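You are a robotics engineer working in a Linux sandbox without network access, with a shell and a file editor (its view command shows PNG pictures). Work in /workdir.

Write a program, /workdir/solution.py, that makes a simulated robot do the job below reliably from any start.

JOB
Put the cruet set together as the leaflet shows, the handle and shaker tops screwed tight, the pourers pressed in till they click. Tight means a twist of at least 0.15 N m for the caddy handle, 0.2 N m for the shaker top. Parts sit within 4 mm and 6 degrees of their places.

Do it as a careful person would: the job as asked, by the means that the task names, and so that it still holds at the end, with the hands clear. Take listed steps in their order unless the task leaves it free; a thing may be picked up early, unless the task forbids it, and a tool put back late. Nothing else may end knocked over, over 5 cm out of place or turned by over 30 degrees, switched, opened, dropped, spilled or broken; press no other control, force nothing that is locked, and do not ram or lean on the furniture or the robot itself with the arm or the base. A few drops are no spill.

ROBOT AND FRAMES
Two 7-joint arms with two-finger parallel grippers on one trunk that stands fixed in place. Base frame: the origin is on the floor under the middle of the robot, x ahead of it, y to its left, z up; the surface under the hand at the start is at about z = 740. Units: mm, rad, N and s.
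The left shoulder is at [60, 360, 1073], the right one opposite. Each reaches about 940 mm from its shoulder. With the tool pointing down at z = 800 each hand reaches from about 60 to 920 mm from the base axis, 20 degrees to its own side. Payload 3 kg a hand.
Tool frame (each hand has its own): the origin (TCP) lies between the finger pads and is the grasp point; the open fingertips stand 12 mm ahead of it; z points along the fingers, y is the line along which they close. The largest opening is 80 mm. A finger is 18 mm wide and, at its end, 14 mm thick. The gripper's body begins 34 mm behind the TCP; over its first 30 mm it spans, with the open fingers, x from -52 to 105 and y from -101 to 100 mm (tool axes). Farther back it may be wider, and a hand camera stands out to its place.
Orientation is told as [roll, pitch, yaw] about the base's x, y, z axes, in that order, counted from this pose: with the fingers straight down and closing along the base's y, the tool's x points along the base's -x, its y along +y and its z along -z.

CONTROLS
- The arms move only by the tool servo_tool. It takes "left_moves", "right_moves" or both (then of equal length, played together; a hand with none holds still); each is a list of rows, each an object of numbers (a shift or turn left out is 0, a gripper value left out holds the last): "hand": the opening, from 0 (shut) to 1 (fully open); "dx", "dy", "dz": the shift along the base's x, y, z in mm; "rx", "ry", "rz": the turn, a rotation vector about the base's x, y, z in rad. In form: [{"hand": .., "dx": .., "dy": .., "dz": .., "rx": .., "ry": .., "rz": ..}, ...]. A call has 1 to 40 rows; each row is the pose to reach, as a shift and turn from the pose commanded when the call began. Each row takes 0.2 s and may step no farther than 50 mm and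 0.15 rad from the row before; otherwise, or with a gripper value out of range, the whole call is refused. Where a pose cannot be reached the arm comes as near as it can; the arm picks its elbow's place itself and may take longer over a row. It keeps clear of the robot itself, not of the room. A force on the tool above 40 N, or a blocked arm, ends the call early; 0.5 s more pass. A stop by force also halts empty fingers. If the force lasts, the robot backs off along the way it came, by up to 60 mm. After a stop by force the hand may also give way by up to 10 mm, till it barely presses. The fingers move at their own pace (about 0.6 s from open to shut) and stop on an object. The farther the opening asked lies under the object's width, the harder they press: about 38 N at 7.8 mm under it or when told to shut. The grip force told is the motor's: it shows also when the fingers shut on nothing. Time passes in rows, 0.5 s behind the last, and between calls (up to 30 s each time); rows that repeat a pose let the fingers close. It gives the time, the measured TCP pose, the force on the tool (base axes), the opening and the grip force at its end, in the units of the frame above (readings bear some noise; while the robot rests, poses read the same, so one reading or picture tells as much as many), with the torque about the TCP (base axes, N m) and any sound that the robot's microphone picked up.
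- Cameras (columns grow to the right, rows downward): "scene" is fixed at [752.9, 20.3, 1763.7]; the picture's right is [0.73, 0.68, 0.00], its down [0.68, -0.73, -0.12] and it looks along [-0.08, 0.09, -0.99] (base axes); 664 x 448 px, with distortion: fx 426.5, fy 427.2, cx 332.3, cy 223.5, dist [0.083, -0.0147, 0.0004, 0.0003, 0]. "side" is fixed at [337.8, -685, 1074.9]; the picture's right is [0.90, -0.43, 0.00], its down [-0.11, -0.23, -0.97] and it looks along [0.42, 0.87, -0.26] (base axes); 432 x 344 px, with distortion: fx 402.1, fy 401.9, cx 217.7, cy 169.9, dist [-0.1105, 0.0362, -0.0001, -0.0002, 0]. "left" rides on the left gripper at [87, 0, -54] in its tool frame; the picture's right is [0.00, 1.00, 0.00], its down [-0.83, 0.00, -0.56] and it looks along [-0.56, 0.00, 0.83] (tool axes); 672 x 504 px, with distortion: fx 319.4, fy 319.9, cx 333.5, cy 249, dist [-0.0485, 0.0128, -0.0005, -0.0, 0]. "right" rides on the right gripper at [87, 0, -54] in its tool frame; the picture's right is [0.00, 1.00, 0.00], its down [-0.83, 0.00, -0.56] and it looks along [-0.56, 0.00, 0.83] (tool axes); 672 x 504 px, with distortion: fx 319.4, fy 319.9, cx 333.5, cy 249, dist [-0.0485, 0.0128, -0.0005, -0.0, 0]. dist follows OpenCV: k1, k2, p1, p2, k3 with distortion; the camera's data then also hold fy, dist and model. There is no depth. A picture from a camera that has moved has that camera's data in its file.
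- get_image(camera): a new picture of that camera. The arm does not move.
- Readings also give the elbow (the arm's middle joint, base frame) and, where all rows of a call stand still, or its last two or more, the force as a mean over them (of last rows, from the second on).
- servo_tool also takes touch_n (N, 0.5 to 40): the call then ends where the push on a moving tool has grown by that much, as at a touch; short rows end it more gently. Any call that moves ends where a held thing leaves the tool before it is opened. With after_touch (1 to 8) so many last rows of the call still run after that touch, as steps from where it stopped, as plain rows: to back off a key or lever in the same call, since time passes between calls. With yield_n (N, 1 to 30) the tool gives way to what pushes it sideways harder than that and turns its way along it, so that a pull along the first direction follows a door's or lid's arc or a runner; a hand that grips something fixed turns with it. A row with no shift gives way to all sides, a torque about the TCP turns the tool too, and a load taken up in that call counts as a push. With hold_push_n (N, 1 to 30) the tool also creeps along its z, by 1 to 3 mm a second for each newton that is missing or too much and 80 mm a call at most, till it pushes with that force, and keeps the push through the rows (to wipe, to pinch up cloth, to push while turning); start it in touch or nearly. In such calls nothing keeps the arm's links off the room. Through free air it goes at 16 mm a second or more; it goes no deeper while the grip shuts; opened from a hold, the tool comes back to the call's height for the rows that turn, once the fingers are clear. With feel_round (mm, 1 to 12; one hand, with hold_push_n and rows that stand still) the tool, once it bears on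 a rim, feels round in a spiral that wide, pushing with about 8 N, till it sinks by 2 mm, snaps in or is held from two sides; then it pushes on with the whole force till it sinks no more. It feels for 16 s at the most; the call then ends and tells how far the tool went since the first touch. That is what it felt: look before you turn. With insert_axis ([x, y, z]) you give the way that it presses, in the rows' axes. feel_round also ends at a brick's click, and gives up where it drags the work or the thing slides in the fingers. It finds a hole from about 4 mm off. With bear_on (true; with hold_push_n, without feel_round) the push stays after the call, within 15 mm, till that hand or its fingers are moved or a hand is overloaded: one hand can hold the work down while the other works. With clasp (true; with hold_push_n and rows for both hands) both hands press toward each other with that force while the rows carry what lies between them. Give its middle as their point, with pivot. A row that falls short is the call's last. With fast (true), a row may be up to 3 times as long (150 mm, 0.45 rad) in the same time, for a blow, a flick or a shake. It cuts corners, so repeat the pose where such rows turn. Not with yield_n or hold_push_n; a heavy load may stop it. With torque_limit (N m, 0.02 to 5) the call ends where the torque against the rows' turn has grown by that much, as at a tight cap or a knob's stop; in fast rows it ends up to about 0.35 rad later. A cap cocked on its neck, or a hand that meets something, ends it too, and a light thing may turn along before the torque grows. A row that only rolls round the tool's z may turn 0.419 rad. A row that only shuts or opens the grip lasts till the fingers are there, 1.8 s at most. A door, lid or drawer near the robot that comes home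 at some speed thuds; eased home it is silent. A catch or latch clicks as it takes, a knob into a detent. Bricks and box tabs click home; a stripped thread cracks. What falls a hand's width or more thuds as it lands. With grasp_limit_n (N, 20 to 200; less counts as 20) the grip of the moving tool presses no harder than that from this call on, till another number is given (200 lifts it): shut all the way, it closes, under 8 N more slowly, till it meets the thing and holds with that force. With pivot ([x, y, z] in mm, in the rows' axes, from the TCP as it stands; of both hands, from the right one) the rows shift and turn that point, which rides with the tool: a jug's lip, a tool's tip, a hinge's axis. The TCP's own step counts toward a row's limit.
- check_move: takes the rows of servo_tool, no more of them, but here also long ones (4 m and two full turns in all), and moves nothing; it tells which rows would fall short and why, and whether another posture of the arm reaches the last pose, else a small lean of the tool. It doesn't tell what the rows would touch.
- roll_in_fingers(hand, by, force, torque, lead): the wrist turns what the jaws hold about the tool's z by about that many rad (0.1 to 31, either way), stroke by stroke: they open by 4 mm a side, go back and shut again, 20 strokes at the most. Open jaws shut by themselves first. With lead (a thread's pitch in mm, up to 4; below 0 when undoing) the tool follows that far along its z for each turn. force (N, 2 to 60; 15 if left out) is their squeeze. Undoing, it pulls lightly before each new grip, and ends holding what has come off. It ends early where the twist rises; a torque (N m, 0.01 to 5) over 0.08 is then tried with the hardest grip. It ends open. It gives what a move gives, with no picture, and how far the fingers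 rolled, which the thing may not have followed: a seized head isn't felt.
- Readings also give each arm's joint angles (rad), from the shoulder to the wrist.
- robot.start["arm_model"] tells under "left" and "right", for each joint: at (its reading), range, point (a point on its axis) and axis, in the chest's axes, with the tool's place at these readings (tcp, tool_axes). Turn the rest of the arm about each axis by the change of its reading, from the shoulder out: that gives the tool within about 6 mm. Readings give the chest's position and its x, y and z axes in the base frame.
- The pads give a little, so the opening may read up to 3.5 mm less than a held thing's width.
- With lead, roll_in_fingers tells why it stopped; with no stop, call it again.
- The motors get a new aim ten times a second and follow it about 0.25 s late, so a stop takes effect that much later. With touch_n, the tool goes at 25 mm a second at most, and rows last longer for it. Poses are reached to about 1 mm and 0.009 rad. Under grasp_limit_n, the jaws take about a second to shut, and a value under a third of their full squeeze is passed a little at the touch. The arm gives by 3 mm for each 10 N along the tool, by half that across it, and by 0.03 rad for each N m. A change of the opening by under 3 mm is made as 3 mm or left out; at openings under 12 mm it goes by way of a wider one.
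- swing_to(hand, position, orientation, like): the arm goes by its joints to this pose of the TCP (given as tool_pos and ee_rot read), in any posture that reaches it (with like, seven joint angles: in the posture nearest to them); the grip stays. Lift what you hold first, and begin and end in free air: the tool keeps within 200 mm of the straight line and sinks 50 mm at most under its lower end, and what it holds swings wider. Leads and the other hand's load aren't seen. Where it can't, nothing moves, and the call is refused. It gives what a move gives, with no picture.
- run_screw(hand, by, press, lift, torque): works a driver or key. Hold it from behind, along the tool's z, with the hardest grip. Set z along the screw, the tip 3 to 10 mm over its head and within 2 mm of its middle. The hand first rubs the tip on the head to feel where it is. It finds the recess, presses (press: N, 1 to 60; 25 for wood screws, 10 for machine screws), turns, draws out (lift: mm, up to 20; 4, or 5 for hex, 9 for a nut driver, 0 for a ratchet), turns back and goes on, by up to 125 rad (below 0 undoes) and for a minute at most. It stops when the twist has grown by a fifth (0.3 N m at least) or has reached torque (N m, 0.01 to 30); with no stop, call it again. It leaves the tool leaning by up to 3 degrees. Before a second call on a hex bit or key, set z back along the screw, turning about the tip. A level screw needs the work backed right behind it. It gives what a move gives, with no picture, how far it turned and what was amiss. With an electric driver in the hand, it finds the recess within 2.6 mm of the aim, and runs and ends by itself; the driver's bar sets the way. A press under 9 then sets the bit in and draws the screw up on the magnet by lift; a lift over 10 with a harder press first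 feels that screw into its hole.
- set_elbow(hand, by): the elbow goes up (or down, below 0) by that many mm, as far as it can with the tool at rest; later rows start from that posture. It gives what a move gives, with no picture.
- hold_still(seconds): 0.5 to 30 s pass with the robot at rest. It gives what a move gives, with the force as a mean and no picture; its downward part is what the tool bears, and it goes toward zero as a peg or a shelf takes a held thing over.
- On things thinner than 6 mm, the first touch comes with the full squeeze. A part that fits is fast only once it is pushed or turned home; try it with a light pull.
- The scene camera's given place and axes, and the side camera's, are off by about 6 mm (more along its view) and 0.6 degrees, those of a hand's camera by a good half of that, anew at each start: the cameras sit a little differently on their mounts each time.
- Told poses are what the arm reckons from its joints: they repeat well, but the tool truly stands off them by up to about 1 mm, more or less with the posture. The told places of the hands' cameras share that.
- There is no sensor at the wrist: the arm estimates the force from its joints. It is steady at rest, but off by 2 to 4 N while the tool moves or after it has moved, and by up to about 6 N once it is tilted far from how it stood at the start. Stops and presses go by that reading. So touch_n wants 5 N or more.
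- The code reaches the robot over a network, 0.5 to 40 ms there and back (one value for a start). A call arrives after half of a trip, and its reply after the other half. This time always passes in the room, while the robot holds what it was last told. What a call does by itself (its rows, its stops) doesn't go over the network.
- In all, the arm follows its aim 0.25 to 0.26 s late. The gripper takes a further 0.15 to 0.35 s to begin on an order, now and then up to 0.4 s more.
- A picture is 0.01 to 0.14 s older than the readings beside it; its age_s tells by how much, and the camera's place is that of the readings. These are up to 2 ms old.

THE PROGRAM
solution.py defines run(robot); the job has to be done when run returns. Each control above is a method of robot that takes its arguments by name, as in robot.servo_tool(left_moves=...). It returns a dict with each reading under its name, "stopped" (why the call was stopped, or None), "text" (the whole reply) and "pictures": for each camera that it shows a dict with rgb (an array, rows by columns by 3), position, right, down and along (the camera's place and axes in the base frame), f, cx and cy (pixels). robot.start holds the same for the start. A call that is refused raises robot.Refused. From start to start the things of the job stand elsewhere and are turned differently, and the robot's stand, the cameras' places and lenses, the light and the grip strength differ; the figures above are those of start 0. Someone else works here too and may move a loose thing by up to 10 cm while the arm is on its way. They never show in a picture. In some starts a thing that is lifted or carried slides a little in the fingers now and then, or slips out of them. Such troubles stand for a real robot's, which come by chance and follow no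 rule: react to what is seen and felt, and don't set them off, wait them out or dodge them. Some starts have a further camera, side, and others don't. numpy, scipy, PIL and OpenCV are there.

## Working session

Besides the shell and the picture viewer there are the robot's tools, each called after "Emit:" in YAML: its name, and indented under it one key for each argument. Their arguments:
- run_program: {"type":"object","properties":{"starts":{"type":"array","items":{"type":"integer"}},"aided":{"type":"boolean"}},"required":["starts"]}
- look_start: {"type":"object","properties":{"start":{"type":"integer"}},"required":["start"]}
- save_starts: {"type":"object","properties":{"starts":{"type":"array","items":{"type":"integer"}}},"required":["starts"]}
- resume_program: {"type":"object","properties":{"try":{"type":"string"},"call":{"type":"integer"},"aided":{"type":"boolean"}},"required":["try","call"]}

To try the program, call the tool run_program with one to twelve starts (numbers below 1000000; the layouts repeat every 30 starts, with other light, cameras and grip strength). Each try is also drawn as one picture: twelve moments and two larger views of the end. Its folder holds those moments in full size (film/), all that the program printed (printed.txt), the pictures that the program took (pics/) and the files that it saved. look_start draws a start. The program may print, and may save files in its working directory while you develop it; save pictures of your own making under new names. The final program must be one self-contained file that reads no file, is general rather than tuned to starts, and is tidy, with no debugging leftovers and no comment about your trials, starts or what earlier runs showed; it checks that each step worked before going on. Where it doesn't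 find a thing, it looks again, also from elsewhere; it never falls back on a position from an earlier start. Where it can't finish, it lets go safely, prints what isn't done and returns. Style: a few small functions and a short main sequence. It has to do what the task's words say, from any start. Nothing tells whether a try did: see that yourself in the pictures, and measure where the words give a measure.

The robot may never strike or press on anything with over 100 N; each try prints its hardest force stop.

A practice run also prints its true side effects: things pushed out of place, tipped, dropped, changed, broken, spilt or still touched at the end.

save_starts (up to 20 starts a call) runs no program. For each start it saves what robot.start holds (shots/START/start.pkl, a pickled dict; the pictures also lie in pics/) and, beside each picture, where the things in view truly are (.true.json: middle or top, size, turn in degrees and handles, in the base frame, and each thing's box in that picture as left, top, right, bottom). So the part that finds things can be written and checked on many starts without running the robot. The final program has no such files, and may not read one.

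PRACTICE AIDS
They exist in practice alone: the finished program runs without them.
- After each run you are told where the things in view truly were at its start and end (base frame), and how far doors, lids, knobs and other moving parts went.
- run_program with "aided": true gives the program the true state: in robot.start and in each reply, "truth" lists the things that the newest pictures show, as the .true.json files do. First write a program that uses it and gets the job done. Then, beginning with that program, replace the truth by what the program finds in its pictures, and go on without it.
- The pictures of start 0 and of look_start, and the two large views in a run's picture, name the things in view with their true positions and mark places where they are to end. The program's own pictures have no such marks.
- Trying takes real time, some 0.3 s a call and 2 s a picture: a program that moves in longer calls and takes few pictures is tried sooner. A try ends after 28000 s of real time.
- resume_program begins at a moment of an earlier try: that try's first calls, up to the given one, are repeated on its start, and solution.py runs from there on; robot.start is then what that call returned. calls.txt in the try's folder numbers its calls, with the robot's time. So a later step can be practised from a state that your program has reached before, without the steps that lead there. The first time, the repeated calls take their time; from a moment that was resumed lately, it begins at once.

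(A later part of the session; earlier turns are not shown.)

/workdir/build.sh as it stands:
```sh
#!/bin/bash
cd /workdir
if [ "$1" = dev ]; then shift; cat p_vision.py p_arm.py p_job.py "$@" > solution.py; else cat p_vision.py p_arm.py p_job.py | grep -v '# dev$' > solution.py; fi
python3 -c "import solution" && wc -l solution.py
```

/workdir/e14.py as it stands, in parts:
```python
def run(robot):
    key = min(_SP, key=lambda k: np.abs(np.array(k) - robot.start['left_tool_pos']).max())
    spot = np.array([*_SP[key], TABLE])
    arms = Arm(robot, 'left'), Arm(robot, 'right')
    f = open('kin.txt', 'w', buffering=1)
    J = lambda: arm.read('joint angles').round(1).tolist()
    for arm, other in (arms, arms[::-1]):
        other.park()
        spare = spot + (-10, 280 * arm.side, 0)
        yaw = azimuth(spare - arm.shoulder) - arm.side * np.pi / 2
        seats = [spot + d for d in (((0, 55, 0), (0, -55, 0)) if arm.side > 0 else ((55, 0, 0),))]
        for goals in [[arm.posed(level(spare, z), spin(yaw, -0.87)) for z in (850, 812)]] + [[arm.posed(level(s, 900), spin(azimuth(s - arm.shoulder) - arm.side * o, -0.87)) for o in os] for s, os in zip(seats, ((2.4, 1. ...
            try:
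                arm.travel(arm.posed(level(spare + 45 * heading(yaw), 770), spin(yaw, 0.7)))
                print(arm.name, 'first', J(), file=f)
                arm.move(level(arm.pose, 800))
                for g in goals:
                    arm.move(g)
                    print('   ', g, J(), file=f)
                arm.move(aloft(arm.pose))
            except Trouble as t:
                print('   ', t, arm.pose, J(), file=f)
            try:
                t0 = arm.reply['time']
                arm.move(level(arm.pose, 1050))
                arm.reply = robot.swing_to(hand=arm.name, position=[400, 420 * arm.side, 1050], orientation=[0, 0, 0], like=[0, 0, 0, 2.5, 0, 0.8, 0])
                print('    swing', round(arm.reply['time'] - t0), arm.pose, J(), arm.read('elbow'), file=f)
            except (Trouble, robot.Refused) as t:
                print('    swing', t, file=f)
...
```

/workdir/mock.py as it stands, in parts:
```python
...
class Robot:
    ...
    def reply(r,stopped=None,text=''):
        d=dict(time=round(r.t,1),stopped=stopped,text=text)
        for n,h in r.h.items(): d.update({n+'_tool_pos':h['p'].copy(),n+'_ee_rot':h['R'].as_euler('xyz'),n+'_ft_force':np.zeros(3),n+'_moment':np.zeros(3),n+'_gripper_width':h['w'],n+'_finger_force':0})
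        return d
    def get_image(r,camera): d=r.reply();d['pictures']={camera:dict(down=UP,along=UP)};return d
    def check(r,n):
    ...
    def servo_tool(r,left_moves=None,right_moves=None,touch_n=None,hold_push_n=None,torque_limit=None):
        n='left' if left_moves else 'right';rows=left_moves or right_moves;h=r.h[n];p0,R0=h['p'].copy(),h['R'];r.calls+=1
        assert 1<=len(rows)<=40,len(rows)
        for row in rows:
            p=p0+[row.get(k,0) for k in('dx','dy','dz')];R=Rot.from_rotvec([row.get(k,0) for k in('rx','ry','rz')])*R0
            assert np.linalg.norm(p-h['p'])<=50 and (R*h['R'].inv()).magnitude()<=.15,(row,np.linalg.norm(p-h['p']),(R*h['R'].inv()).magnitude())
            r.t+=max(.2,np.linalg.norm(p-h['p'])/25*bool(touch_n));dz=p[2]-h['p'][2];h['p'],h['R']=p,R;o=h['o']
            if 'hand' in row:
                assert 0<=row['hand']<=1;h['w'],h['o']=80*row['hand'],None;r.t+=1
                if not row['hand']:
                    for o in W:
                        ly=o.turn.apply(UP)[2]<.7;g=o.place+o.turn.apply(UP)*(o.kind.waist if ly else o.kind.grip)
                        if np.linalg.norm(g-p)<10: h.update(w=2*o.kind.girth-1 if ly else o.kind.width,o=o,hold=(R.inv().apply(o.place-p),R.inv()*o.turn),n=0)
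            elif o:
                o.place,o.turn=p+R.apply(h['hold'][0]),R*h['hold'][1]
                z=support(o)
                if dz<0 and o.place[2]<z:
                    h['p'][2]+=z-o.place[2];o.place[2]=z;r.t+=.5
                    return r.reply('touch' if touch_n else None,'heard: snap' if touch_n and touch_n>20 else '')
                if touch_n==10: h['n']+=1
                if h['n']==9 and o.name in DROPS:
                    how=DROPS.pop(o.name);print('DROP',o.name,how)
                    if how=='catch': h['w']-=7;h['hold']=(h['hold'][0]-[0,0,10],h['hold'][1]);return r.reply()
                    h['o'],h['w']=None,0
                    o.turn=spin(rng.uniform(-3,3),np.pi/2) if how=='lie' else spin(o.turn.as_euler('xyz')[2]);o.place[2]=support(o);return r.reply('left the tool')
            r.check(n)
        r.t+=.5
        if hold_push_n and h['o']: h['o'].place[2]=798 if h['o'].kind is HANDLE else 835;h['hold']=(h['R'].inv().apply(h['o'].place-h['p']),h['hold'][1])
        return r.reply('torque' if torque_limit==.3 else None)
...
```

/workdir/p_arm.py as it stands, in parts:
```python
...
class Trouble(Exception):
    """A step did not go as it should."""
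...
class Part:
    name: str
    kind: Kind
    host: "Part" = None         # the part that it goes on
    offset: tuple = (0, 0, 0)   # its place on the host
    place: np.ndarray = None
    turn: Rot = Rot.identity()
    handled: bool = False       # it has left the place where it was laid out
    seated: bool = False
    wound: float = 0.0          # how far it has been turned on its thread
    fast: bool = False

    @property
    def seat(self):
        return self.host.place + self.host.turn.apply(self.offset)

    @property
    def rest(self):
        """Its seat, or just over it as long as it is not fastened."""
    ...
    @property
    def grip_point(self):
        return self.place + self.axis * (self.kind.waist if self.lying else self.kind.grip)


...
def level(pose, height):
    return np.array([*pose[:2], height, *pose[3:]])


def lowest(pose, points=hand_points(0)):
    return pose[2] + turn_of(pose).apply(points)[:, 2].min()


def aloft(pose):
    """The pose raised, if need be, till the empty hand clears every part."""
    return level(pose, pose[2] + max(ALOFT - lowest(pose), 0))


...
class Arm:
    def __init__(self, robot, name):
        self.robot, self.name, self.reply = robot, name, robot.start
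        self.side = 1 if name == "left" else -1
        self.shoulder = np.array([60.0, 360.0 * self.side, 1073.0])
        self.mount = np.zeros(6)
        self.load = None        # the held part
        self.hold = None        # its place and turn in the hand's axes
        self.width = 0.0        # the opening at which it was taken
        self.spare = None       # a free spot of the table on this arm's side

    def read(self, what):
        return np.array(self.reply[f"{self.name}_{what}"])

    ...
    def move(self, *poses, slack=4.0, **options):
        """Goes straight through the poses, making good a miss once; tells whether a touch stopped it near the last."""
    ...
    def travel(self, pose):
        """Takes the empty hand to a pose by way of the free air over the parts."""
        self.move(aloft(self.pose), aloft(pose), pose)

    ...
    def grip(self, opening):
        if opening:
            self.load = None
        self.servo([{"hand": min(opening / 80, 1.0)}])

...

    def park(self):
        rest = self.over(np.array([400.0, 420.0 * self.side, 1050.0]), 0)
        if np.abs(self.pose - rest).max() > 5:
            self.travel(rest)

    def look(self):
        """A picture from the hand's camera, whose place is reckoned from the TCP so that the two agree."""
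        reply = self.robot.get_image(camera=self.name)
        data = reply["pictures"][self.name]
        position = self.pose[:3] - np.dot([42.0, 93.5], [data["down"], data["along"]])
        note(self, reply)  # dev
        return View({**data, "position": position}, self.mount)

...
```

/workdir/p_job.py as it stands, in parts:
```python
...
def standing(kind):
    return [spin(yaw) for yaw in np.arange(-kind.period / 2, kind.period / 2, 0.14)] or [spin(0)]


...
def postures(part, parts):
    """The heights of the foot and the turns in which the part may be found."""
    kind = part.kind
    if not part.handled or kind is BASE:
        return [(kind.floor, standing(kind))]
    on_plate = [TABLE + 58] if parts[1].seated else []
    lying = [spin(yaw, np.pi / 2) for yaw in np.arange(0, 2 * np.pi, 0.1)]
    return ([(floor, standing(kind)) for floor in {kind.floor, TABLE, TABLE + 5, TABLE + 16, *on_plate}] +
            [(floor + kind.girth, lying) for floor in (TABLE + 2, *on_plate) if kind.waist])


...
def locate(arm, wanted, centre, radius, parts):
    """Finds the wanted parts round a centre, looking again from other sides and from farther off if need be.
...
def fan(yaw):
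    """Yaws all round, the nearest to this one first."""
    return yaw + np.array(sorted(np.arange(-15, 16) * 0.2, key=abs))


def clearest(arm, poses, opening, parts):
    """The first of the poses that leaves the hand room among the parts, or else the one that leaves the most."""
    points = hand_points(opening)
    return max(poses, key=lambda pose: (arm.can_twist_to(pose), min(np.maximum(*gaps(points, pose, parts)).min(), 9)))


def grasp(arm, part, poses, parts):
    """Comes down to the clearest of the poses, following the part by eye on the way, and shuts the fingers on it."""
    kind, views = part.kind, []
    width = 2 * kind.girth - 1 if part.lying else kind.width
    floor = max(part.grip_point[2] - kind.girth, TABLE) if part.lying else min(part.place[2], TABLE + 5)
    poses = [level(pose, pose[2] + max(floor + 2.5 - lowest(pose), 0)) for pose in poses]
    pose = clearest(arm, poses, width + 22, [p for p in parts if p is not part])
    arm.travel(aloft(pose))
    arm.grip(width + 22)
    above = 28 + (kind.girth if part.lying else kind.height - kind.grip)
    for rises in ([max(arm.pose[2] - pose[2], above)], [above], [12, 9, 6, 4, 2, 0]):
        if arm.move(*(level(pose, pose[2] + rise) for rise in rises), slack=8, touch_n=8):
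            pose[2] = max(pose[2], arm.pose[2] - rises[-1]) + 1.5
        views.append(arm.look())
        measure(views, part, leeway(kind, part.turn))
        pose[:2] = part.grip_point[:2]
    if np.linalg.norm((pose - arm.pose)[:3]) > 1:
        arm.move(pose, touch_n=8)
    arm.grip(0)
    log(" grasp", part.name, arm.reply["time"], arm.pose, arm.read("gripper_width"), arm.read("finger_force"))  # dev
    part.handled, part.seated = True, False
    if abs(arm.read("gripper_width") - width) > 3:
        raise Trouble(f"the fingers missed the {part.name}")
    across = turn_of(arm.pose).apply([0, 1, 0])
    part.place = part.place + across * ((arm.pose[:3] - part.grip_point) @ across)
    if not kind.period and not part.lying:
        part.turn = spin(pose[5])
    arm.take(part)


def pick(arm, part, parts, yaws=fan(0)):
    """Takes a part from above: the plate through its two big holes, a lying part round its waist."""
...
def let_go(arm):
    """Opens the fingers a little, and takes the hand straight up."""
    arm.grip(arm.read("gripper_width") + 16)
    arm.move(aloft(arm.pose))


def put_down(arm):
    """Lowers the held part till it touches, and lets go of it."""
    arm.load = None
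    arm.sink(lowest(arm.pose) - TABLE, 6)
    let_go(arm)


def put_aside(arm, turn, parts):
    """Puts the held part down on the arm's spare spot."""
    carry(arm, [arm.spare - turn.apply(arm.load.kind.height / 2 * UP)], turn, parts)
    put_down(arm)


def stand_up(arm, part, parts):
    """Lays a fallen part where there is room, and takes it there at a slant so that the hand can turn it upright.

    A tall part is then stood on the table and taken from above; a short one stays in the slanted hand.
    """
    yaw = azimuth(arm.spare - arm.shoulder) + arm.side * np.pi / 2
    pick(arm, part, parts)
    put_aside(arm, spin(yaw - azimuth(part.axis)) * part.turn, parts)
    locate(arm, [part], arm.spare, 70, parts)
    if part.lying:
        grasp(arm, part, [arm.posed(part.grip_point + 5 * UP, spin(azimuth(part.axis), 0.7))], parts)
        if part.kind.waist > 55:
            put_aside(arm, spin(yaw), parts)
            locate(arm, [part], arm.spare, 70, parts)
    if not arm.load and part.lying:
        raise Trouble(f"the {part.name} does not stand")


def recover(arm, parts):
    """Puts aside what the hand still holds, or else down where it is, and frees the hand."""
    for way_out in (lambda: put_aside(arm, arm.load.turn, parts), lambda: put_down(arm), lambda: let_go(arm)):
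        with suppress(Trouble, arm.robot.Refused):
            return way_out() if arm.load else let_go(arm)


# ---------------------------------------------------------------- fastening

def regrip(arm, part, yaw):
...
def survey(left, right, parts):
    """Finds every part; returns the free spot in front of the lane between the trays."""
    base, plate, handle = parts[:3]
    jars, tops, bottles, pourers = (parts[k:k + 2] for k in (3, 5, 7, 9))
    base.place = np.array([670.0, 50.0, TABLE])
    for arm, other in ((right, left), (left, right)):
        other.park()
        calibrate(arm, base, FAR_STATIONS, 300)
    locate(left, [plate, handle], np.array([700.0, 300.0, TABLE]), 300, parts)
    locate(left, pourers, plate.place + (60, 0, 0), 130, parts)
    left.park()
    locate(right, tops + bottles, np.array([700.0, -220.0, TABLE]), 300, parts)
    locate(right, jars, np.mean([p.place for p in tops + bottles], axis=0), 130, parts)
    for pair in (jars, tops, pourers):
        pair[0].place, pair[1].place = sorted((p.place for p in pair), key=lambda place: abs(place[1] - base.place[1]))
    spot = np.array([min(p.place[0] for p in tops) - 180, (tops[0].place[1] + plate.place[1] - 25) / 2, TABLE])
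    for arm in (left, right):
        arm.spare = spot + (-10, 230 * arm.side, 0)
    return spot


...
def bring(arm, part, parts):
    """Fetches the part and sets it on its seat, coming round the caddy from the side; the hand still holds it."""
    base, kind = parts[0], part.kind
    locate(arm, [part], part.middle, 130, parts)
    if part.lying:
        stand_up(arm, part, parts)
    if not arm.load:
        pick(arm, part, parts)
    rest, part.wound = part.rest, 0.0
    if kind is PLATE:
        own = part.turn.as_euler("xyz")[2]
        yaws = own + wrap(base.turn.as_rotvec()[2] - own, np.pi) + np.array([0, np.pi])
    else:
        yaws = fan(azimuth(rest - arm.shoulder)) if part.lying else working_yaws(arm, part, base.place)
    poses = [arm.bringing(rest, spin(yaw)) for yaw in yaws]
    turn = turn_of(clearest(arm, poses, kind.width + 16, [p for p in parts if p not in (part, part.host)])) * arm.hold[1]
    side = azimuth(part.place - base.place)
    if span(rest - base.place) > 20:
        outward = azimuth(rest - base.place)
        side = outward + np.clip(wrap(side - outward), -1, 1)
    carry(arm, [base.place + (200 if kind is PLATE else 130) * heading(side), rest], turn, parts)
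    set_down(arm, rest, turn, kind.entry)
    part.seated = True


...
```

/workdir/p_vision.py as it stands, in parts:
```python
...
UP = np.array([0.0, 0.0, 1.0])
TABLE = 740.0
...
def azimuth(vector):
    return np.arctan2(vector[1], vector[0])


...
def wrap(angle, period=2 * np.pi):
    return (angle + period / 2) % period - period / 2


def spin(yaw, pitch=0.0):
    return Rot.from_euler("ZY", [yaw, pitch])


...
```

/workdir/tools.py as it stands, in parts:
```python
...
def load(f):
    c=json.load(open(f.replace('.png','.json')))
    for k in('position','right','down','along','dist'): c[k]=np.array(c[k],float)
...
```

```bash
cd /workdir && cp p_arm.py old/p_arm_v3.py && cp p_job.py old/p_job_v3.py && cp p_vision.py old/p_vision_v3.py && python3 - <<'E'
import re
a=open('p_arm.py').read()
a=a.replace('''    wound: float = 0.0          # how far it has been turned on its thread
''','''    misses: int = 0             # how often the fingers have failed to take it
    wound: float = 0.0          # how far it has been turned on its thread
''')
a=a.replace('''    def grip_point(self):
        return self.place + self.axis * (self.kind.waist if self.lying else self.kind.grip)
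''','''    def grip_at(self):
        """Where along its axis it is taken; after a miss, a lying part is tried at another spot."""
        if not self.lying:
            return self.kind.grip
        return np.clip(self.kind.waist + (0, -25, 28)[self.misses % 3], 6, self.kind.height - 6)

    @property
    def grip_point(self):
        return self.place + self.axis * self.grip_at

    @property
    def grip_width(self):
        if not self.lying:
            return self.kind.width
        return 2 * np.interp(self.grip_at + np.arange(-9, 10), *self.kind.profile.T[::-1]).max() - 1
''')
open('p_arm.py','w').write(a)
j=open('p_job.py').read()
j=j.replace('''    lying = [spin(yaw, np.pi / 2) for yaw in np.arange(0, 2 * np.pi, 0.1)]
    return ([(floor, standing(kind)) for floor in {kind.floor, TABLE, TABLE + 5, TABLE + 16, *on_plate}] +
            [(floor + kind.girth, lying) for floor in (TABLE + 2, *on_plate) if kind.waist])
''','''    quarters = [[spin(yaw, np.pi / 2) for yaw in yaws] for yaws in np.arange(64).reshape(4, 16) * np.pi / 32]
    return ([(floor, standing(kind)) for floor in {kind.floor, TABLE, TABLE + 5, TABLE + 16, *on_plate}] +
            [(floor + kind.girth, lying) for floor in (TABLE + 2, *on_plate) for lying in quarters if kind.waist])
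''')
open('p_job.py','w').write(j)
E
grep -n "17" runs/023_start17/log.txt | head -5; grep -n "TROUBLE\|DROP\|sighted" runs/023_start17/log.txt | head -60; grep -n "TROUBLE\|DROP\|sighted\|grasp\|stop" runs/023_start19/log.txt | tail -50
```

```text
8:   pic 5 left 17.9
10: calibrate left [627.59  54.44 740.  ] [0.87 0.84 0.87] [-1.51  0.82  2.36 -0.17 -0.13 -0.26]
27:   search [(0.43, 768.0, 385.0, 747.0), (0.19, 687.0, 375.0, 747.0), (0.19, 612.0, 375.0, 747.0), (0.17, 692.0, 307.0, 747.0)]
37:   search [(0.54, 760.0, -136.0, 745.0), (0.17, 708.0, -170.0, 745.0), (0.15, 794.0, -132.0, 745.0), (0.09, 712.0, -136.0, 745.0)]
39:   search [(0.65, 756.0, -236.0, 745.0), (0.18, 841.0, -119.0, 745.0), (0.17, 736.0, -244.0, 745.0), (0.15, 773.0, -230.0, 745.0)]
14: sighted gallery plate 300 0.92 [659.4  339.7  755.08] [ 0.   -0.01  1.  ]
16: sighted handle 300 0.65 [766.91 232.85 745.  ] [0. 0. 1.]
22: sighted gallery plate 6 0.92 [659.65 339.48 755.13] [ 0.   -0.01  1.  ]
24: sighted handle 6 0.67 [766.97 232.75 745.  ] [0. 0. 1.]
26: sighted pourer of the oil bottle 130 0.47 [767.9  309.86 747.  ] [0. 0. 1.]
28: sighted pourer of the vinegar bottle 130 0.43 [767.75 385.   747.  ] [0. 0. 1.]
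34: sighted top of the first jar 300 0.83 [ 609.4  -229.78  745.  ] [0. 0. 1.]
36: sighted top of the second jar 300 0.79 [ 613.74 -129.72  745.  ] [0. 0. 1.]
38: sighted oil bottle 300 0.54 [ 759.79 -136.36  745.  ] [0. 0. 1.]
40: sighted vinegar bottle 300 0.65 [ 755.54 -236.28  745.  ] [0. 0. 1.]
48: sighted top of the first jar 6 0.81 [ 609.   -229.73  745.  ] [0. 0. 1.]
50: sighted top of the second jar 6 0.81 [ 613.27 -129.73  745.  ] [0. 0. 1.]
52: sighted oil bottle 6 0.61 [ 759.17 -136.26  745.  ] [0. 0. 1.]
54: sighted vinegar bottle 6 0.58 [ 754.73 -235.77  745.  ] [0. 0. 1.]
56: sighted first jar 130 0.61 [ 679.92 -232.93  745.  ] [0. 0. 1.]
58: sighted second jar 130 0.58 [ 683.79 -132.95  745.  ] [0. 0. 1.]
64: sighted base 6 0.86 [627.51  54.27 740.  ] [0. 0. 1.]
105: sighted gallery plate 6 0.91 [659.77 339.96 755.04] [-0. -0.  1.]
107: sighted pourer of the oil bottle 6 0.41 [767.85 310.2  747.  ] [0. 0. 1.]
109: sighted pourer of the vinegar bottle 6 0.4 [768.04 385.37 747.  ] [0. 0. 1.]
122:DROP gallery plate [565.5  239.3  780.6    0.     0.     0.22]
123:TROUBLE the gallery plate slipped in the fingers
139: sighted gallery plate 130 0.93 [567.06 239.98 753.94] [-0.15 -0.    0.99]
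176: sighted handle 6 0.7 [766.77 233.22 745.  ] [0. 0. 1.]
178: sighted pourer of the oil bottle 6 0.5 [767.7  310.57 747.  ] [0. 0. 1.]
292: sighted first jar 6 0.6 [ 684.77 -133.68  745.  ] [0. 0. 1.]
294: sighted second jar 6 0.6 [ 680.4  -233.39  745.  ] [0. 0. 1.]
296: sighted top of the first jar 6 0.81 [ 613.42 -130.33  745.  ] [0. 0. 1.]
298: sighted oil bottle 6 0.63 [ 759.9  -136.82  745.  ] [0. 0. 1.]
311:DROP first jar [563.9  -23.1  843.7    0.    -0.     0.34]
312:TROUBLE the first jar slipped in the fingers
324: sighted top of the first jar 6 0.73 [ 613.4  -130.85  745.  ] [0. 0. 1.]
331: sighted first jar 130 0.44 [575.72 -18.89 758.88] [-0.94 -0.34  0.01]
354: sighted first jar 70 0.5 [ 435.61 -165.55  760.63] [-0.51  0.86 -0.04]
376: sighted first jar 70 0.46 [ 421.94 -136.73  740.  ] [0. 0. 1.]
412: sighted second jar 6 0.6 [ 681.85 -233.2   745.  ] [0. 0. 1.]
414: sighted top of the second jar 6 0.82 [ 609.43 -230.44  745.  ] [0. 0. 1.]
416: sighted vinegar bottle 6 0.69 [ 756.17 -236.76  745.  ] [0. 0. 1.]
453: sighted top of the first jar 6 0.77 [ 613.68 -130.5   745.  ] [0. 0. 1.]
455: sighted top of the second jar 6 0.78 [ 609.4  -230.81  745.  ] [0. 0. 1.]
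522:TROUBLE the top of the first jar does not go into its place
542: sighted top of the first jar 130 0.83 [ 419.16 -138.28  740.  ] [0. 0. 1.]
609:TROUBLE the top of the first jar does not go into its place
629: sighted top of the first jar 130 0.83 [ 419.1  -137.56  740.  ] [0. 0. 1.]
696:TROUBLE the top of the first jar does not go into its place
716: sighted top of the first jar 130 0.83 [ 419.15 -137.25  740.  ] [0. 0. 1.]
783:TROUBLE the top of the first jar does not go into its place
803: sighted top of the first jar 130 0.83 [ 418.93 -136.83  740.  ] [0. 0. 1.]
870:TROUBLE the top of the first jar does not go into its place
890: sighted top of the first jar 130 0.83 [ 418.75 -136.69  740.  ] [0. 0. 1.]
957:TROUBLE the top of the first jar does not go into its place
977: sighted top of the first jar 130 0.83 [ 419.34 -137.74  740.  ] [0. 0. 1.]
1044:TROUBLE the top of the first jar does not go into its place
1064: sighted top of the first jar 130 0.83 [ 418.45 -137.25  740.  ] [0. 0. 1.]
1131:TROUBLE the top of the first jar does not go into its place
1151: sighted top of the first jar 130 0.82 [ 418.85 -137.39  740.  ] [0. 0. 1.]
1218:TROUBLE the top of the first jar does not go into its place
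1238: sighted top of the first jar 130 0.82 [ 418.17 -137.95  740.  ] [0. 0. 1.]
1305:TROUBLE the top of the first jar does not go into its place
581: grasp vinegar bottle 1180.1 [ 823.1  -281.7   864.      0.      0.     -0.01] 22.5 27.9
583:DROP vinegar bottle [ 774.   -231.7   886.9    -0.     -0.     -0.16]
584:TROUBLE the vinegar bottle slipped in the fingers
601: sighted vinegar bottle 130 0.73 [ 810.61 -241.41  767.81] [-0.98  0.21  0.01]
612: grasp vinegar bottle 1231.9 [ 732.5  -225.    768.8    -0.     -0.      2.93] 45.5 27.6
614:   stop 1258.9 [ 485.5  -188.1   763.6    -0.     -0.     -1.15] [1.5 0.2 2.1] stopped in row 18 (right hand): the force on the tool changed by as much as was asked; the commanded pose now lies on the row's line, as far along as the tool got []
623: sighted vinegar bottle 70 0.72 [ 452.77 -114.87  763.01] [ 0.42 -0.91 -0.03]
634: grasp vinegar bottle 1289.7 [ 485.8  -188.2   765.4     0.      0.71   -1.14] 45.6 27.6
636:   stop 1306.6 [ 475.5  -166.9   819.9     0.01   -0.87   -1.18] [1.  0.9 0.2] stopped in row 19 (right hand): the force on the tool changed by as much as was asked; the commanded pose now lies on the row's line, as far along as the tool got []
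645: sighted vinegar bottle 70 0.69 [ 476.79 -169.15  740.  ] [0. 0. 1.]
656: grasp vinegar bottle 1332.5 [ 477.1 -169.7  858.3    0.     0.     0. ] 22.6 27.7
662:   stop 1357.5 [495.1    6.   874.2    0.     0.    -0.79] [0.9 1.8 1.1] stopped in row 25 (right hand): the force on the tool changed by as much as was asked; the commanded pose now lies on the row's line, as far along as the tool got []
684: sighted pourer of the oil bottle 6 0.53 [810.75 300.19 747.  ] [0. 0. 1.]
686: sighted pourer of the vinegar bottle 6 0.45 [819.78 374.61 747.  ] [0. 0. 1.]
697: grasp pourer of the oil bottle 1400.4 [811.6 300.2 775.4  -0.    0.    0.4] 21.8 28.2
703:   stop 1439.9 [476.9  114.   893.7   -0.     0.01  -0.61] [1.  0.8 1.7] stopped in row 11 (left hand): the force on the tool changed by as much as was asked; the commanded pose now lies on the row's line, as far along as the tool got []
705:   stop 1443.8 [477.7  114.2  890.2    0.     0.    -0.61] [0.2 1.2 1.8] stopped in row 17 (left hand): the force on the tool changed by as much as was asked; the commanded pose now lies on the row's line, as far along as the tool got []
706:   stop 1447.9 [477.4  113.8  890.2    0.     0.    -0.61] [1.6 1.7 2.7] stopped in row 18 (left hand): the force on the tool changed by as much as was asked; the commanded pose now lies on the row's line, as far along as the tool got []
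707:   stop 1456.3 [477.4  113.5  901.1   -0.     0.    -0.61] [0.6 0.1 1.8] stopped in row 23 (left hand): the force on the tool changed by as much as was asked; the commanded pose now lies on the row's line, as far along as the tool got ['heard: snap']
728: sighted pourer of the vinegar bottle 6 0.5 [819.87 374.74 747.  ] [0. 0. 1.]
739: grasp pourer of the vinegar bottle 1498.8 [819.6 374.5 775.1  -0.    0.    0. ] 21.8 28.1
741:DROP pourer of the vinegar bottle [783.3 314.  795.9  -0.    0.   -0.1]
742:TROUBLE the pourer of the vinegar bottle slipped in the fingers
762: sighted pourer of the vinegar bottle 130 0.52 [808.52 337.08 755.  ] [0.85 0.53 0.02]
770:   stop 1562.5 [830.6  351.1  773.2   -0.    -0.01   0.55] [1.4 0.5 0.2] stopped in row 3 (left hand): the force on the tool changed by as much as was asked; the commanded pose now lies on the row's line, as far along as the tool got []
772:TROUBLE the left hand met something
792: sighted pourer of the vinegar bottle 130 0.51 [807.29 336.84 755.31] [0.85 0.52 0.01]
800:   stop 1615.9 [830.5  351.1  773.1    0.     0.     0.55] [ 0.6  1.3 -0.1] stopped in row 3 (left hand): the force on the tool changed by as much as was asked; the commanded pose now lies on the row's line, as far along as the tool got []
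802:TROUBLE the left hand met something
822: sighted pourer of the vinegar bottle 130 0.52 [807.55 336.46 754.69] [0.85 0.53 0.02]
830:   stop 1670.3 [829.5  350.7  772.9    0.     0.     0.57] [1.4 0.8 1.2] stopped in row 3 (left hand): the force on the tool changed by as much as was asked; the commanded pose now lies on the row's line, as far along as the tool got []
832:TROUBLE the left hand met something
852: sighted pourer of the vinegar bottle 130 0.52 [807.37 336.72 754.75] [0.85 0.53 0.02]
860:   stop 1723.8 [829.7  350.3  772.8   -0.     0.     0.56] [1.5 1.  1.1] stopped in row 3 (left hand): the force on the tool changed by as much as was asked; the commanded pose now lies on the row's line, as far along as the tool got []
862:TROUBLE the left hand met something
882: sighted pourer of the vinegar bottle 130 0.53 [807.43 336.79 754.52] [0.85 0.53 0.01]
890:   stop 1778.5 [829.2  349.7  772.7    0.    -0.     0.56] [-2.1  0.2  5.1] stopped in row 2 (left hand): the force on the tool changed by as much as was asked; the commanded pose now lies on the row's line, as far along as the tool got []
892:TROUBLE the left hand met something
912: sighted pourer of the vinegar bottle 130 0.52 [807.21 336.86 755.  ] [0.85 0.53 0.02]
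920:   stop 1830.4 [829.4  350.4  772.9    0.     0.     0.56] [ 0.6 -0.1  0.1] stopped in row 3 (left hand): the force on the tool changed by as much as was asked; the commanded pose now lies on the row's line, as far along as the tool got []
922:TROUBLE the left hand met something
942: sighted pourer of the vinegar bottle 130 0.53 [806.82 336.37 755.  ] [0.84 0.54 0.01]
950:   stop 1884.8 [828.2  350.7  773.6    0.    -0.     0.57] [1.5 0.2 1.1] stopped in row 3 (left hand): the force on the tool changed by as much as was asked; the commanded pose now lies on the row's line, as far along as the tool got []
952:TROUBLE the left hand met something
972: sighted pourer of the vinegar bottle 130 0.53 [806.83 336.66 755.16] [0.85 0.53 0.01]
980:   stop 1940.5 [828.8  351.1  772.8    0.     0.     0.56] [0.4 0.6 0.3] stopped in row 3 (left hand): the force on the tool changed by as much as was asked; the commanded pose now lies on the row's line, as far along as the tool got []
982:TROUBLE the left hand met something
1002: sighted pourer of the vinegar bottle 130 0.52 [806.85 336.64 755.06] [0.85 0.53 0.01]
1010:   stop 1987.8 [829.   351.5  773.6   -0.    -0.01   0.56] [1.  0.8 0.3] stopped in row 2 (left hand): the force on the tool changed by as much as was asked; the commanded pose now lies on the row's line, as far along as the tool got []
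1012:TROUBLE the left hand met something
```

```bash
cd /workdir && python3 - <<'E'
j=open('p_job.py').read()
def rep(a,b):
    global j
    assert j.count(a)==1,(j.count(a),a)
    j=j.replace(a,b)
rep('''    kind, views = part.kind, []
    width = 2 * kind.girth - 1 if part.lying else kind.width
    floor = max(part.grip_point[2] - kind.girth, TABLE) if part.lying else min(part.place[2], TABLE + 5)
    poses = [level(pose, pose[2] + max(floor + 2.5 - lowest(pose), 0)) for pose in poses]
    pose = clearest(arm, poses, width + 22, [p for p in parts if p is not part])
    arm.travel(aloft(pose))
    arm.grip(width + 22)
''','''    kind, views = part.kind, []
    opening = part.grip_width + (13 if part.lying else 22)
    floor = max(part.grip_point[2] - kind.girth, TABLE) if part.lying else min(part.place[2], TABLE + 5)
    poses = [level(pose, pose[2] + max(floor + 2.5 - lowest(pose), 0)) for pose in poses]
    pose = clearest(arm, poses, opening, [p for p in parts if p is not part])
    arm.travel(aloft(pose))
    arm.grip(opening)
''')
rep('''    if abs(arm.read("gripper_width") - width) > 3:
        raise Trouble(f"the fingers missed the {part.name}")
    across''','''    if abs(arm.read("gripper_width") - part.grip_width) > 3 + 2 * part.lying:
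        raise Trouble(f"the fingers missed the {part.name}")
    across''')
rep('''    yaw = azimuth(arm.spare - arm.shoulder) + arm.side * np.pi / 2
    pick(arm, part, parts)
    put_aside(arm, spin(yaw - azimuth(part.axis)) * part.turn, parts)
    locate(arm, [part], arm.spare, 70, parts)
    if part.lying:
''','''    yaw = azimuth(arm.spare - arm.shoulder) - arm.side * np.pi / 2
    part.misses += 1
    pick(arm, part, parts)
    part.misses = 0
    put_aside(arm, spin(yaw - azimuth(part.axis)) * part.turn, parts)
    locate(arm, [part], arm.spare, 70, parts)
    if part.lying and abs(wrap(azimuth(part.axis) - yaw)) > 0.7:
        raise Trouble(f"the {part.name} does not lie as it was laid")
    if part.lying:
''')
rep('''spot + (-10, 230 * arm.side, 0)''','''spot + (-10, 280 * arm.side, 0)''')
rep('''fan(azimuth(rest - arm.shoulder)) if part.lying''','''fan(azimuth(rest - arm.shoulder) - 2 * arm.side) if part.lying''')
open('p_job.py','w').write(j)
a=open('p_arm.py').read()
a=a.replace('''    misses: int = 0             # how often the fingers have failed to take it
''','''    reaches: int = 0            # how often the hand has reached for it since it fell over
''').replace("(0, -25, 28)[self.misses % 3]","(0, -25, 28)[max(self.reaches - 1, 0) % 3]").replace("after a miss, a lying part is tried at another spot","a lying part is tried at another spot each time")
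open('p_arm.py','w').write(a)
j=open('p_job.py').read().replace("part.misses","part.reaches")
open('p_job.py','w').write(j)
E
grep -n "reaches" p_arm.py p_job.py; sed -n 760,775p runs/023_start19/log.txt | cut -c1-220
```

```text
p_arm.py:23:    reaches: int = 0            # how often the hand has reached for it since it fell over
p_arm.py:53:        return np.clip(self.kind.waist + (0, -25, 28)[max(self.reaches - 1, 0) % 3], 6, self.kind.height - 6)
p_job.py:77:def measure(views, part, freedom, reaches=(8, 4, 2, 2), axes=Rot.identity()):
p_job.py:79:    place, turn, _ = refine(views, part.kind, part.place, part.turn, freedom, reaches, axes)
p_job.py:259:    part.reaches += 1
p_job.py:261:    part.reaches = 0
   search [(0.52, 809.0, 337.0, 755.0), (0.51, 809.0, 337.0, 755.0), (0.43, 809.0, 336.0, 755.0), (0.39, 810.0, 336.0, 755.0)]
   search [(0.3, 775.0, 338.0, 808.0), (0.3, 775.0, 339.0, 810.0), (0.29, 773.0, 339.0, 809.0), (0.27, 772.0, 342.0, 809.0)]
 sighted pourer of the vinegar bottle 130 0.52 [808.52 337.08 755.  ] [0.85 0.53 0.02]
     T pourer of the vinegar bottle err [ 0.34 -0.2  -1.58] true [832.0, 352.0, 757.0] yaw 115.0 tilt 89
   pic 193 left 1553.4
   measure pourer of the vinegar bottle 0.59 [808.   337.27 754.78] [-0.52  0.19 -0.22] [ 0.34 -0.56  0.46]
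     T pourer of the vinegar bottle err [-0.31  0.18 -1.48] true [832.0, 352.0, 757.0] yaw 115.0 tilt 89
   pic 194 left 1560.2
   measure pourer of the vinegar bottle 0.63 [807.41 337.02 756.9 ] [-0.59 -0.25  2.12] [-0.15  0.14 -0.93]
     T pourer of the vinegar bottle err [-0.66 -0.45  0.55] true [832.0, 352.0, 757.0] yaw 115.0 tilt 89
   stop 1562.5 [830.6  351.1  773.2   -0.    -0.01   0.55] [1.4 0.5 0.2] stopped in row 3 (left hand): the force on the tool changed by as much as was asked; the commanded pose now lies on the row's line, as far along as
   miss [830.6  351.1  773.2   -0.    -0.01   0.55] [830.48 351.03 758.47  -0.    -0.01   0.55] ['left_joint angles: [0.03, 1.122, -0.028, 1.072, 0.028, 0.939, 0.548]']
TROUBLE the left hand met something
===== pourer of the vinegar bottle 1565.4
   pic 195 left 1570.4
   pic 196 left 1573.9
```

```bash
cd /workdir && python3 - <<'E'
a=open('p_arm.py').read()
a=a.replace("    reaches: int = 0            # how often","    tries: int = 0              # how often").replace("max(self.reaches - 1, 0) % 3], 6, self.kind.height - 6)","max(self.tries - 1, 0) % 3], 2, self.kind.height - 2)")
a=a.replace('''        self.mount = np.zeros(6)
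        self.load''','''        self.home = np.array([400.0, 420.0 * self.side, 1050.0, 0, 0, 0])
        self.mount = np.zeros(6)
        self.load''')
old=a[a.index("    def park(self):"):a.index("    def look(self):")]
a=a.replace(old,'''    def park(self):
        if np.abs(self.pose - self.home).max() > 5:
            self.travel(self.home)

    def unwind(self):
        """Swings the empty hand home, into the arm's usual posture."""
        if np.abs(self.pose - self.home).max() > 5:
            self.move(level(self.pose, 1080))
            self.reply = self.robot.swing_to(hand=self.name, position=self.home[:3].tolist(), orientation=[0, 0, 0],
                                             like=[0, 0, 0, 2.5, 0, 0.8, 0])

''')
open('p_arm.py','w').write(a)
j=open('p_job.py').read().replace("part.reaches","part.tries")
old=j[j.index("def recover("):j.index("# ---------------------------------------------------------------- fastening")]
j=j.replace(old,'''def recover(arm, parts):
    """Puts aside what the hand still holds, or else down where it is, and takes the hand away."""
    for way_out in (lambda: put_aside(arm, arm.load.turn, parts), lambda: put_down(arm), lambda: let_go(arm)):
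        with suppress(Trouble, arm.robot.Refused):
            way_out() if arm.load else let_go(arm)
            return arm.unwind()


''')
open('p_job.py','w').write(j)
m=open('mock.py').read()
m=m.replace("    def get_image(","    def swing_to(r,hand,position,orientation,like): h=r.h[hand];h['p']=np.array(position);h['R']=Rot.identity();r.t+=5;return r.reply()\n    def get_image(")
m=m.replace("ly=o.turn.apply(UP)[2]<.7;g=o.place+o.turn.apply(UP)*(o.kind.waist if ly else o.kind.grip)","ly=o.turn.apply(UP)[2]<.7;g=o.place+o.turn.apply(UP)*(o.kind.waist if ly else o.kind.grip)")
open('mock.py','w').write(m)
E
./build.sh dev hooks.py && for a in "3" "5 caddy handle=lie" ; do :; done; python3 mock.py 3; python3 mock.py 5 "caddy handle=lie" "shaker jar=lie" "oil bottle=lie" "pourer=lie" "shaker top=lie"; python3 mock.py 24 "vinegar bottle=lie" "pourer=lie" "gallery plate=stand" "shaker jar=catch"
```

```text
1033 solution.py
The cruet set is assembled.
time 1245.2624974059045 calls 594 hits []
[('caddy ', 0, 0, 0), ('galler', 0, 0, 50), ('oil bo', -10, 54, 16), ('vinega', 10, -54, 16), ('shaker', 54, 10, 16), ('shaker', -54, -10, 16), ('caddy ', 0, 0, 58), ('pourer', 10, -54, 125), ('pourer', -10, 54, 125), ('shaker', 54, 10, 95), ('shaker', -54, -10, 95)]
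DROP caddy handle lie
Trouble: the handle slipped in the fingers
DROP shaker jar lie
Trouble: the first jar slipped in the fingers
DROP shaker top lie
Trouble: the top of the first jar slipped in the fingers
DROP oil bottle lie
Trouble: the oil bottle slipped in the fingers
DROP pourer lie
Trouble: the pourer of the oil bottle slipped in the fingers
The cruet set is assembled.
time 1880.448094586686 calls 895 hits [('right', 'shaker top', 905)]
[('caddy ', 0, 0, 0), ('galler', 0, 0, 50), ('oil bo', -16, 53, 16), ('vinega', 16, -53, 16), ('shaker', 53, 16, 16), ('shaker', -53, -16, 16), ('caddy ', 0, 0, 58), ('pourer', 16, -53, 125), ('pourer', -16, 53, 125), ('shaker', 53, 16, 95), ('shaker', -53, -16, 95)]
DROP gallery plate stand
Trouble: the gallery plate slipped in the fingers
DROP shaker jar catch
Trouble: the first jar slipped in the fingers
DROP vinegar bottle lie
Trouble: the vinegar bottle slipped in the fingers
DROP pourer lie
Trouble: the pourer of the oil bottle slipped in the fingers
The cruet set is assembled.
time 1584.059354501016 calls 751 hits []
[('caddy ', 0, 0, 0), ('galler', 0, 0, 50), ('oil bo', 2, 55, 16), ('vinega', -2, -55, 16), ('shaker', 55, -2, 16), ('shaker', -55, 2, 16), ('caddy ', 0, 0, 58), ('pourer', -2, -55, 125), ('pourer', 2, 55, 125), ('shaker', 55, -2, 95), ('shaker', -55, 2, 95)]
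```

```bash
cd /workdir && python3 mock.py 5 "caddy handle=lie" "shaker jar=lie" "oil bottle=lie" "pourer=lie" "shaker top=lie" >/dev/null; awk '/===== top of the first/{c++} c>=1' log.txt | grep -v "measure\|search\|seat\|caddy\|stroke" | head -40 | cut -c1-250
```

```text
===== top of the first jar 870.4
 sighted top of the first jar 6 0.8 [ 573. -108.  745.] [0. 0. 1.]
 sighted top of the second jar 6 0.8 [ 575. -208.  745.] [0. 0. 1.]
 grasp top of the first jar 896.4 [ 573. -108.  760.    0.    0.    0.] 37 0
 carry top of the first jar 896.4 [783 783 783 783 783 783 783 819 889 889 889 889 868] [445.72 134.7    0.     0.     0.     0.85]
   stop 901.7 [538.41 -46.9  783.     0.     0.     0.36] [0. 0. 0.] left the tool []
TROUBLE the top of the first jar slipped in the fingers
===== top of the first jar 913.3
 sighted top of the first jar 130 0.8 [538.41 -46.9  759.  ] [1.   0.09 0.  ]
 grasp top of the first jar 941.1 [553.34 -45.52 759.     0.     0.     0.09] 37.00000000000001 0
 carry top of the first jar 941.1 [787 787 787 787 787 787 787 787 787 787] [ 379.86 -156.39    0.      0.      0.      2.12]
   stop 960.0 [ 379.86 -156.39  759.      0.      0.      2.12] [0. 0. 0.] touch []
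 sighted top of the first jar 70 0.8 [ 387.71 -169.17  759.  ] [-0.52  0.85  0.  ]
 grasp top of the first jar 987.5 [ 379.86 -156.39  764.      0.      0.7     2.12] 37.00000000000001 0
 carry top of the first jar 987.5 [792 794 796 796 796 795 794 791 793 812 821 821 838 868 868] [450.58 133.55   0.    -0.    -0.87   2.91]
   slid [0. 0. 0.]
   stop 1018.5 [450.58 133.55 854.    -0.    -0.87   2.91] [0. 0. 0.] touch []
 set_down top of the first jar 1018.5 True [0. 0. 0.]
 grasp top of the first jar 1034.9 [445.72 134.7  854.     0.     0.     0.85] 37 0
   stop 1116.1 [445.72 134.7  855.5    0.     0.     0.35] [0. 0. 0.] torque []
   stop 1123.8 [445.72 134.7  855.5    0.     0.     0.35] [0. 0. 0.] torque []
===== top of the second jar 1149.3
 sighted top of the second jar 6 0.8 [ 575. -208.  745.] [0. 0. 1.]
 grasp top of the second jar 1175.3 [ 575. -208.  760.    0.    0.    0.] 37 0
 carry top of the second jar 1175.3 [783 783 783 783 783 783 783 783 783 783 783 783 783 783 783 783 783 875 875 875 875] [340.28 102.3    0.     0.     0.     3.99]
   slid [0. 0. 0.]
   stop 1213.1 [340.28 102.3  854.     0.     0.     3.99] [0. 0. 0.] touch []
 set_down top of the second jar 1213.1 True [0. 0. 0.]
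   stop 1294.3 [340.28 102.3  855.5    0.     0.     3.49] [0. 0. 0.] torque []
   stop 1302.0 [340.28 102.3  855.5    0.     0.     3.49] [0. 0. 0.] torque []
===== oil bottle 1333.0
 sighted oil bottle 6 0.8 [ 719. -106.  745.] [0. 0. 1.]
 sighted vinegar bottle 6 0.8 [ 721. -206.  745.] [0. 0. 1.]
 grasp oil bottle 1354.9 [ 719. -106.  863.    0.    0.    0.] 22.5 0
 carry oil bottle 1354.9 [886 886 886 886 886 886 886 886 886 886 886 886 886 886 886 886 886 886 886 922 922 922 922] [376.8  171.22   0.     0.     0.     1.2 ]
   stop 1360.3 [676.28 -48.86 886.     0.     0.     0.21] [0. 0. 0.] left the tool []
TROUBLE the oil bottle slipped in the fingers
===== oil bottle 1371.3
 sighted oil bottle 130 0.8 [676.28 -48.86 763.  ] [ 0.28 -0.96  0.  ]
 grasp oil bottle 1401.1 [ 698.82 -125.62  763.      0.      0.     -1.29] 45.00000000000001 0
```

```bash
cd /workdir
python3 mkdrops.py "{16:{'handle':(9,.4),'pourer of the oil bottle':(9,.5)},17:{'gallery plate':(7,0),'first jar':(8,-.6)},19:{'base':(3,0),'vinegar bottle':(4,-.55),'pourer of the vinegar bottle':(4,0)},26:{'top of the first jar':(5,.6),'pourer of the oil bottle':(6,-.5)},27:{'second jar':(8,.6),'pourer of the vinegar bottle':(8,.5)},28:{'handle':(5,0),'top of the second jar':(7,0)}}" && ./build.sh dev hooks.py drops.py
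```

```text
1070 solution.py
```

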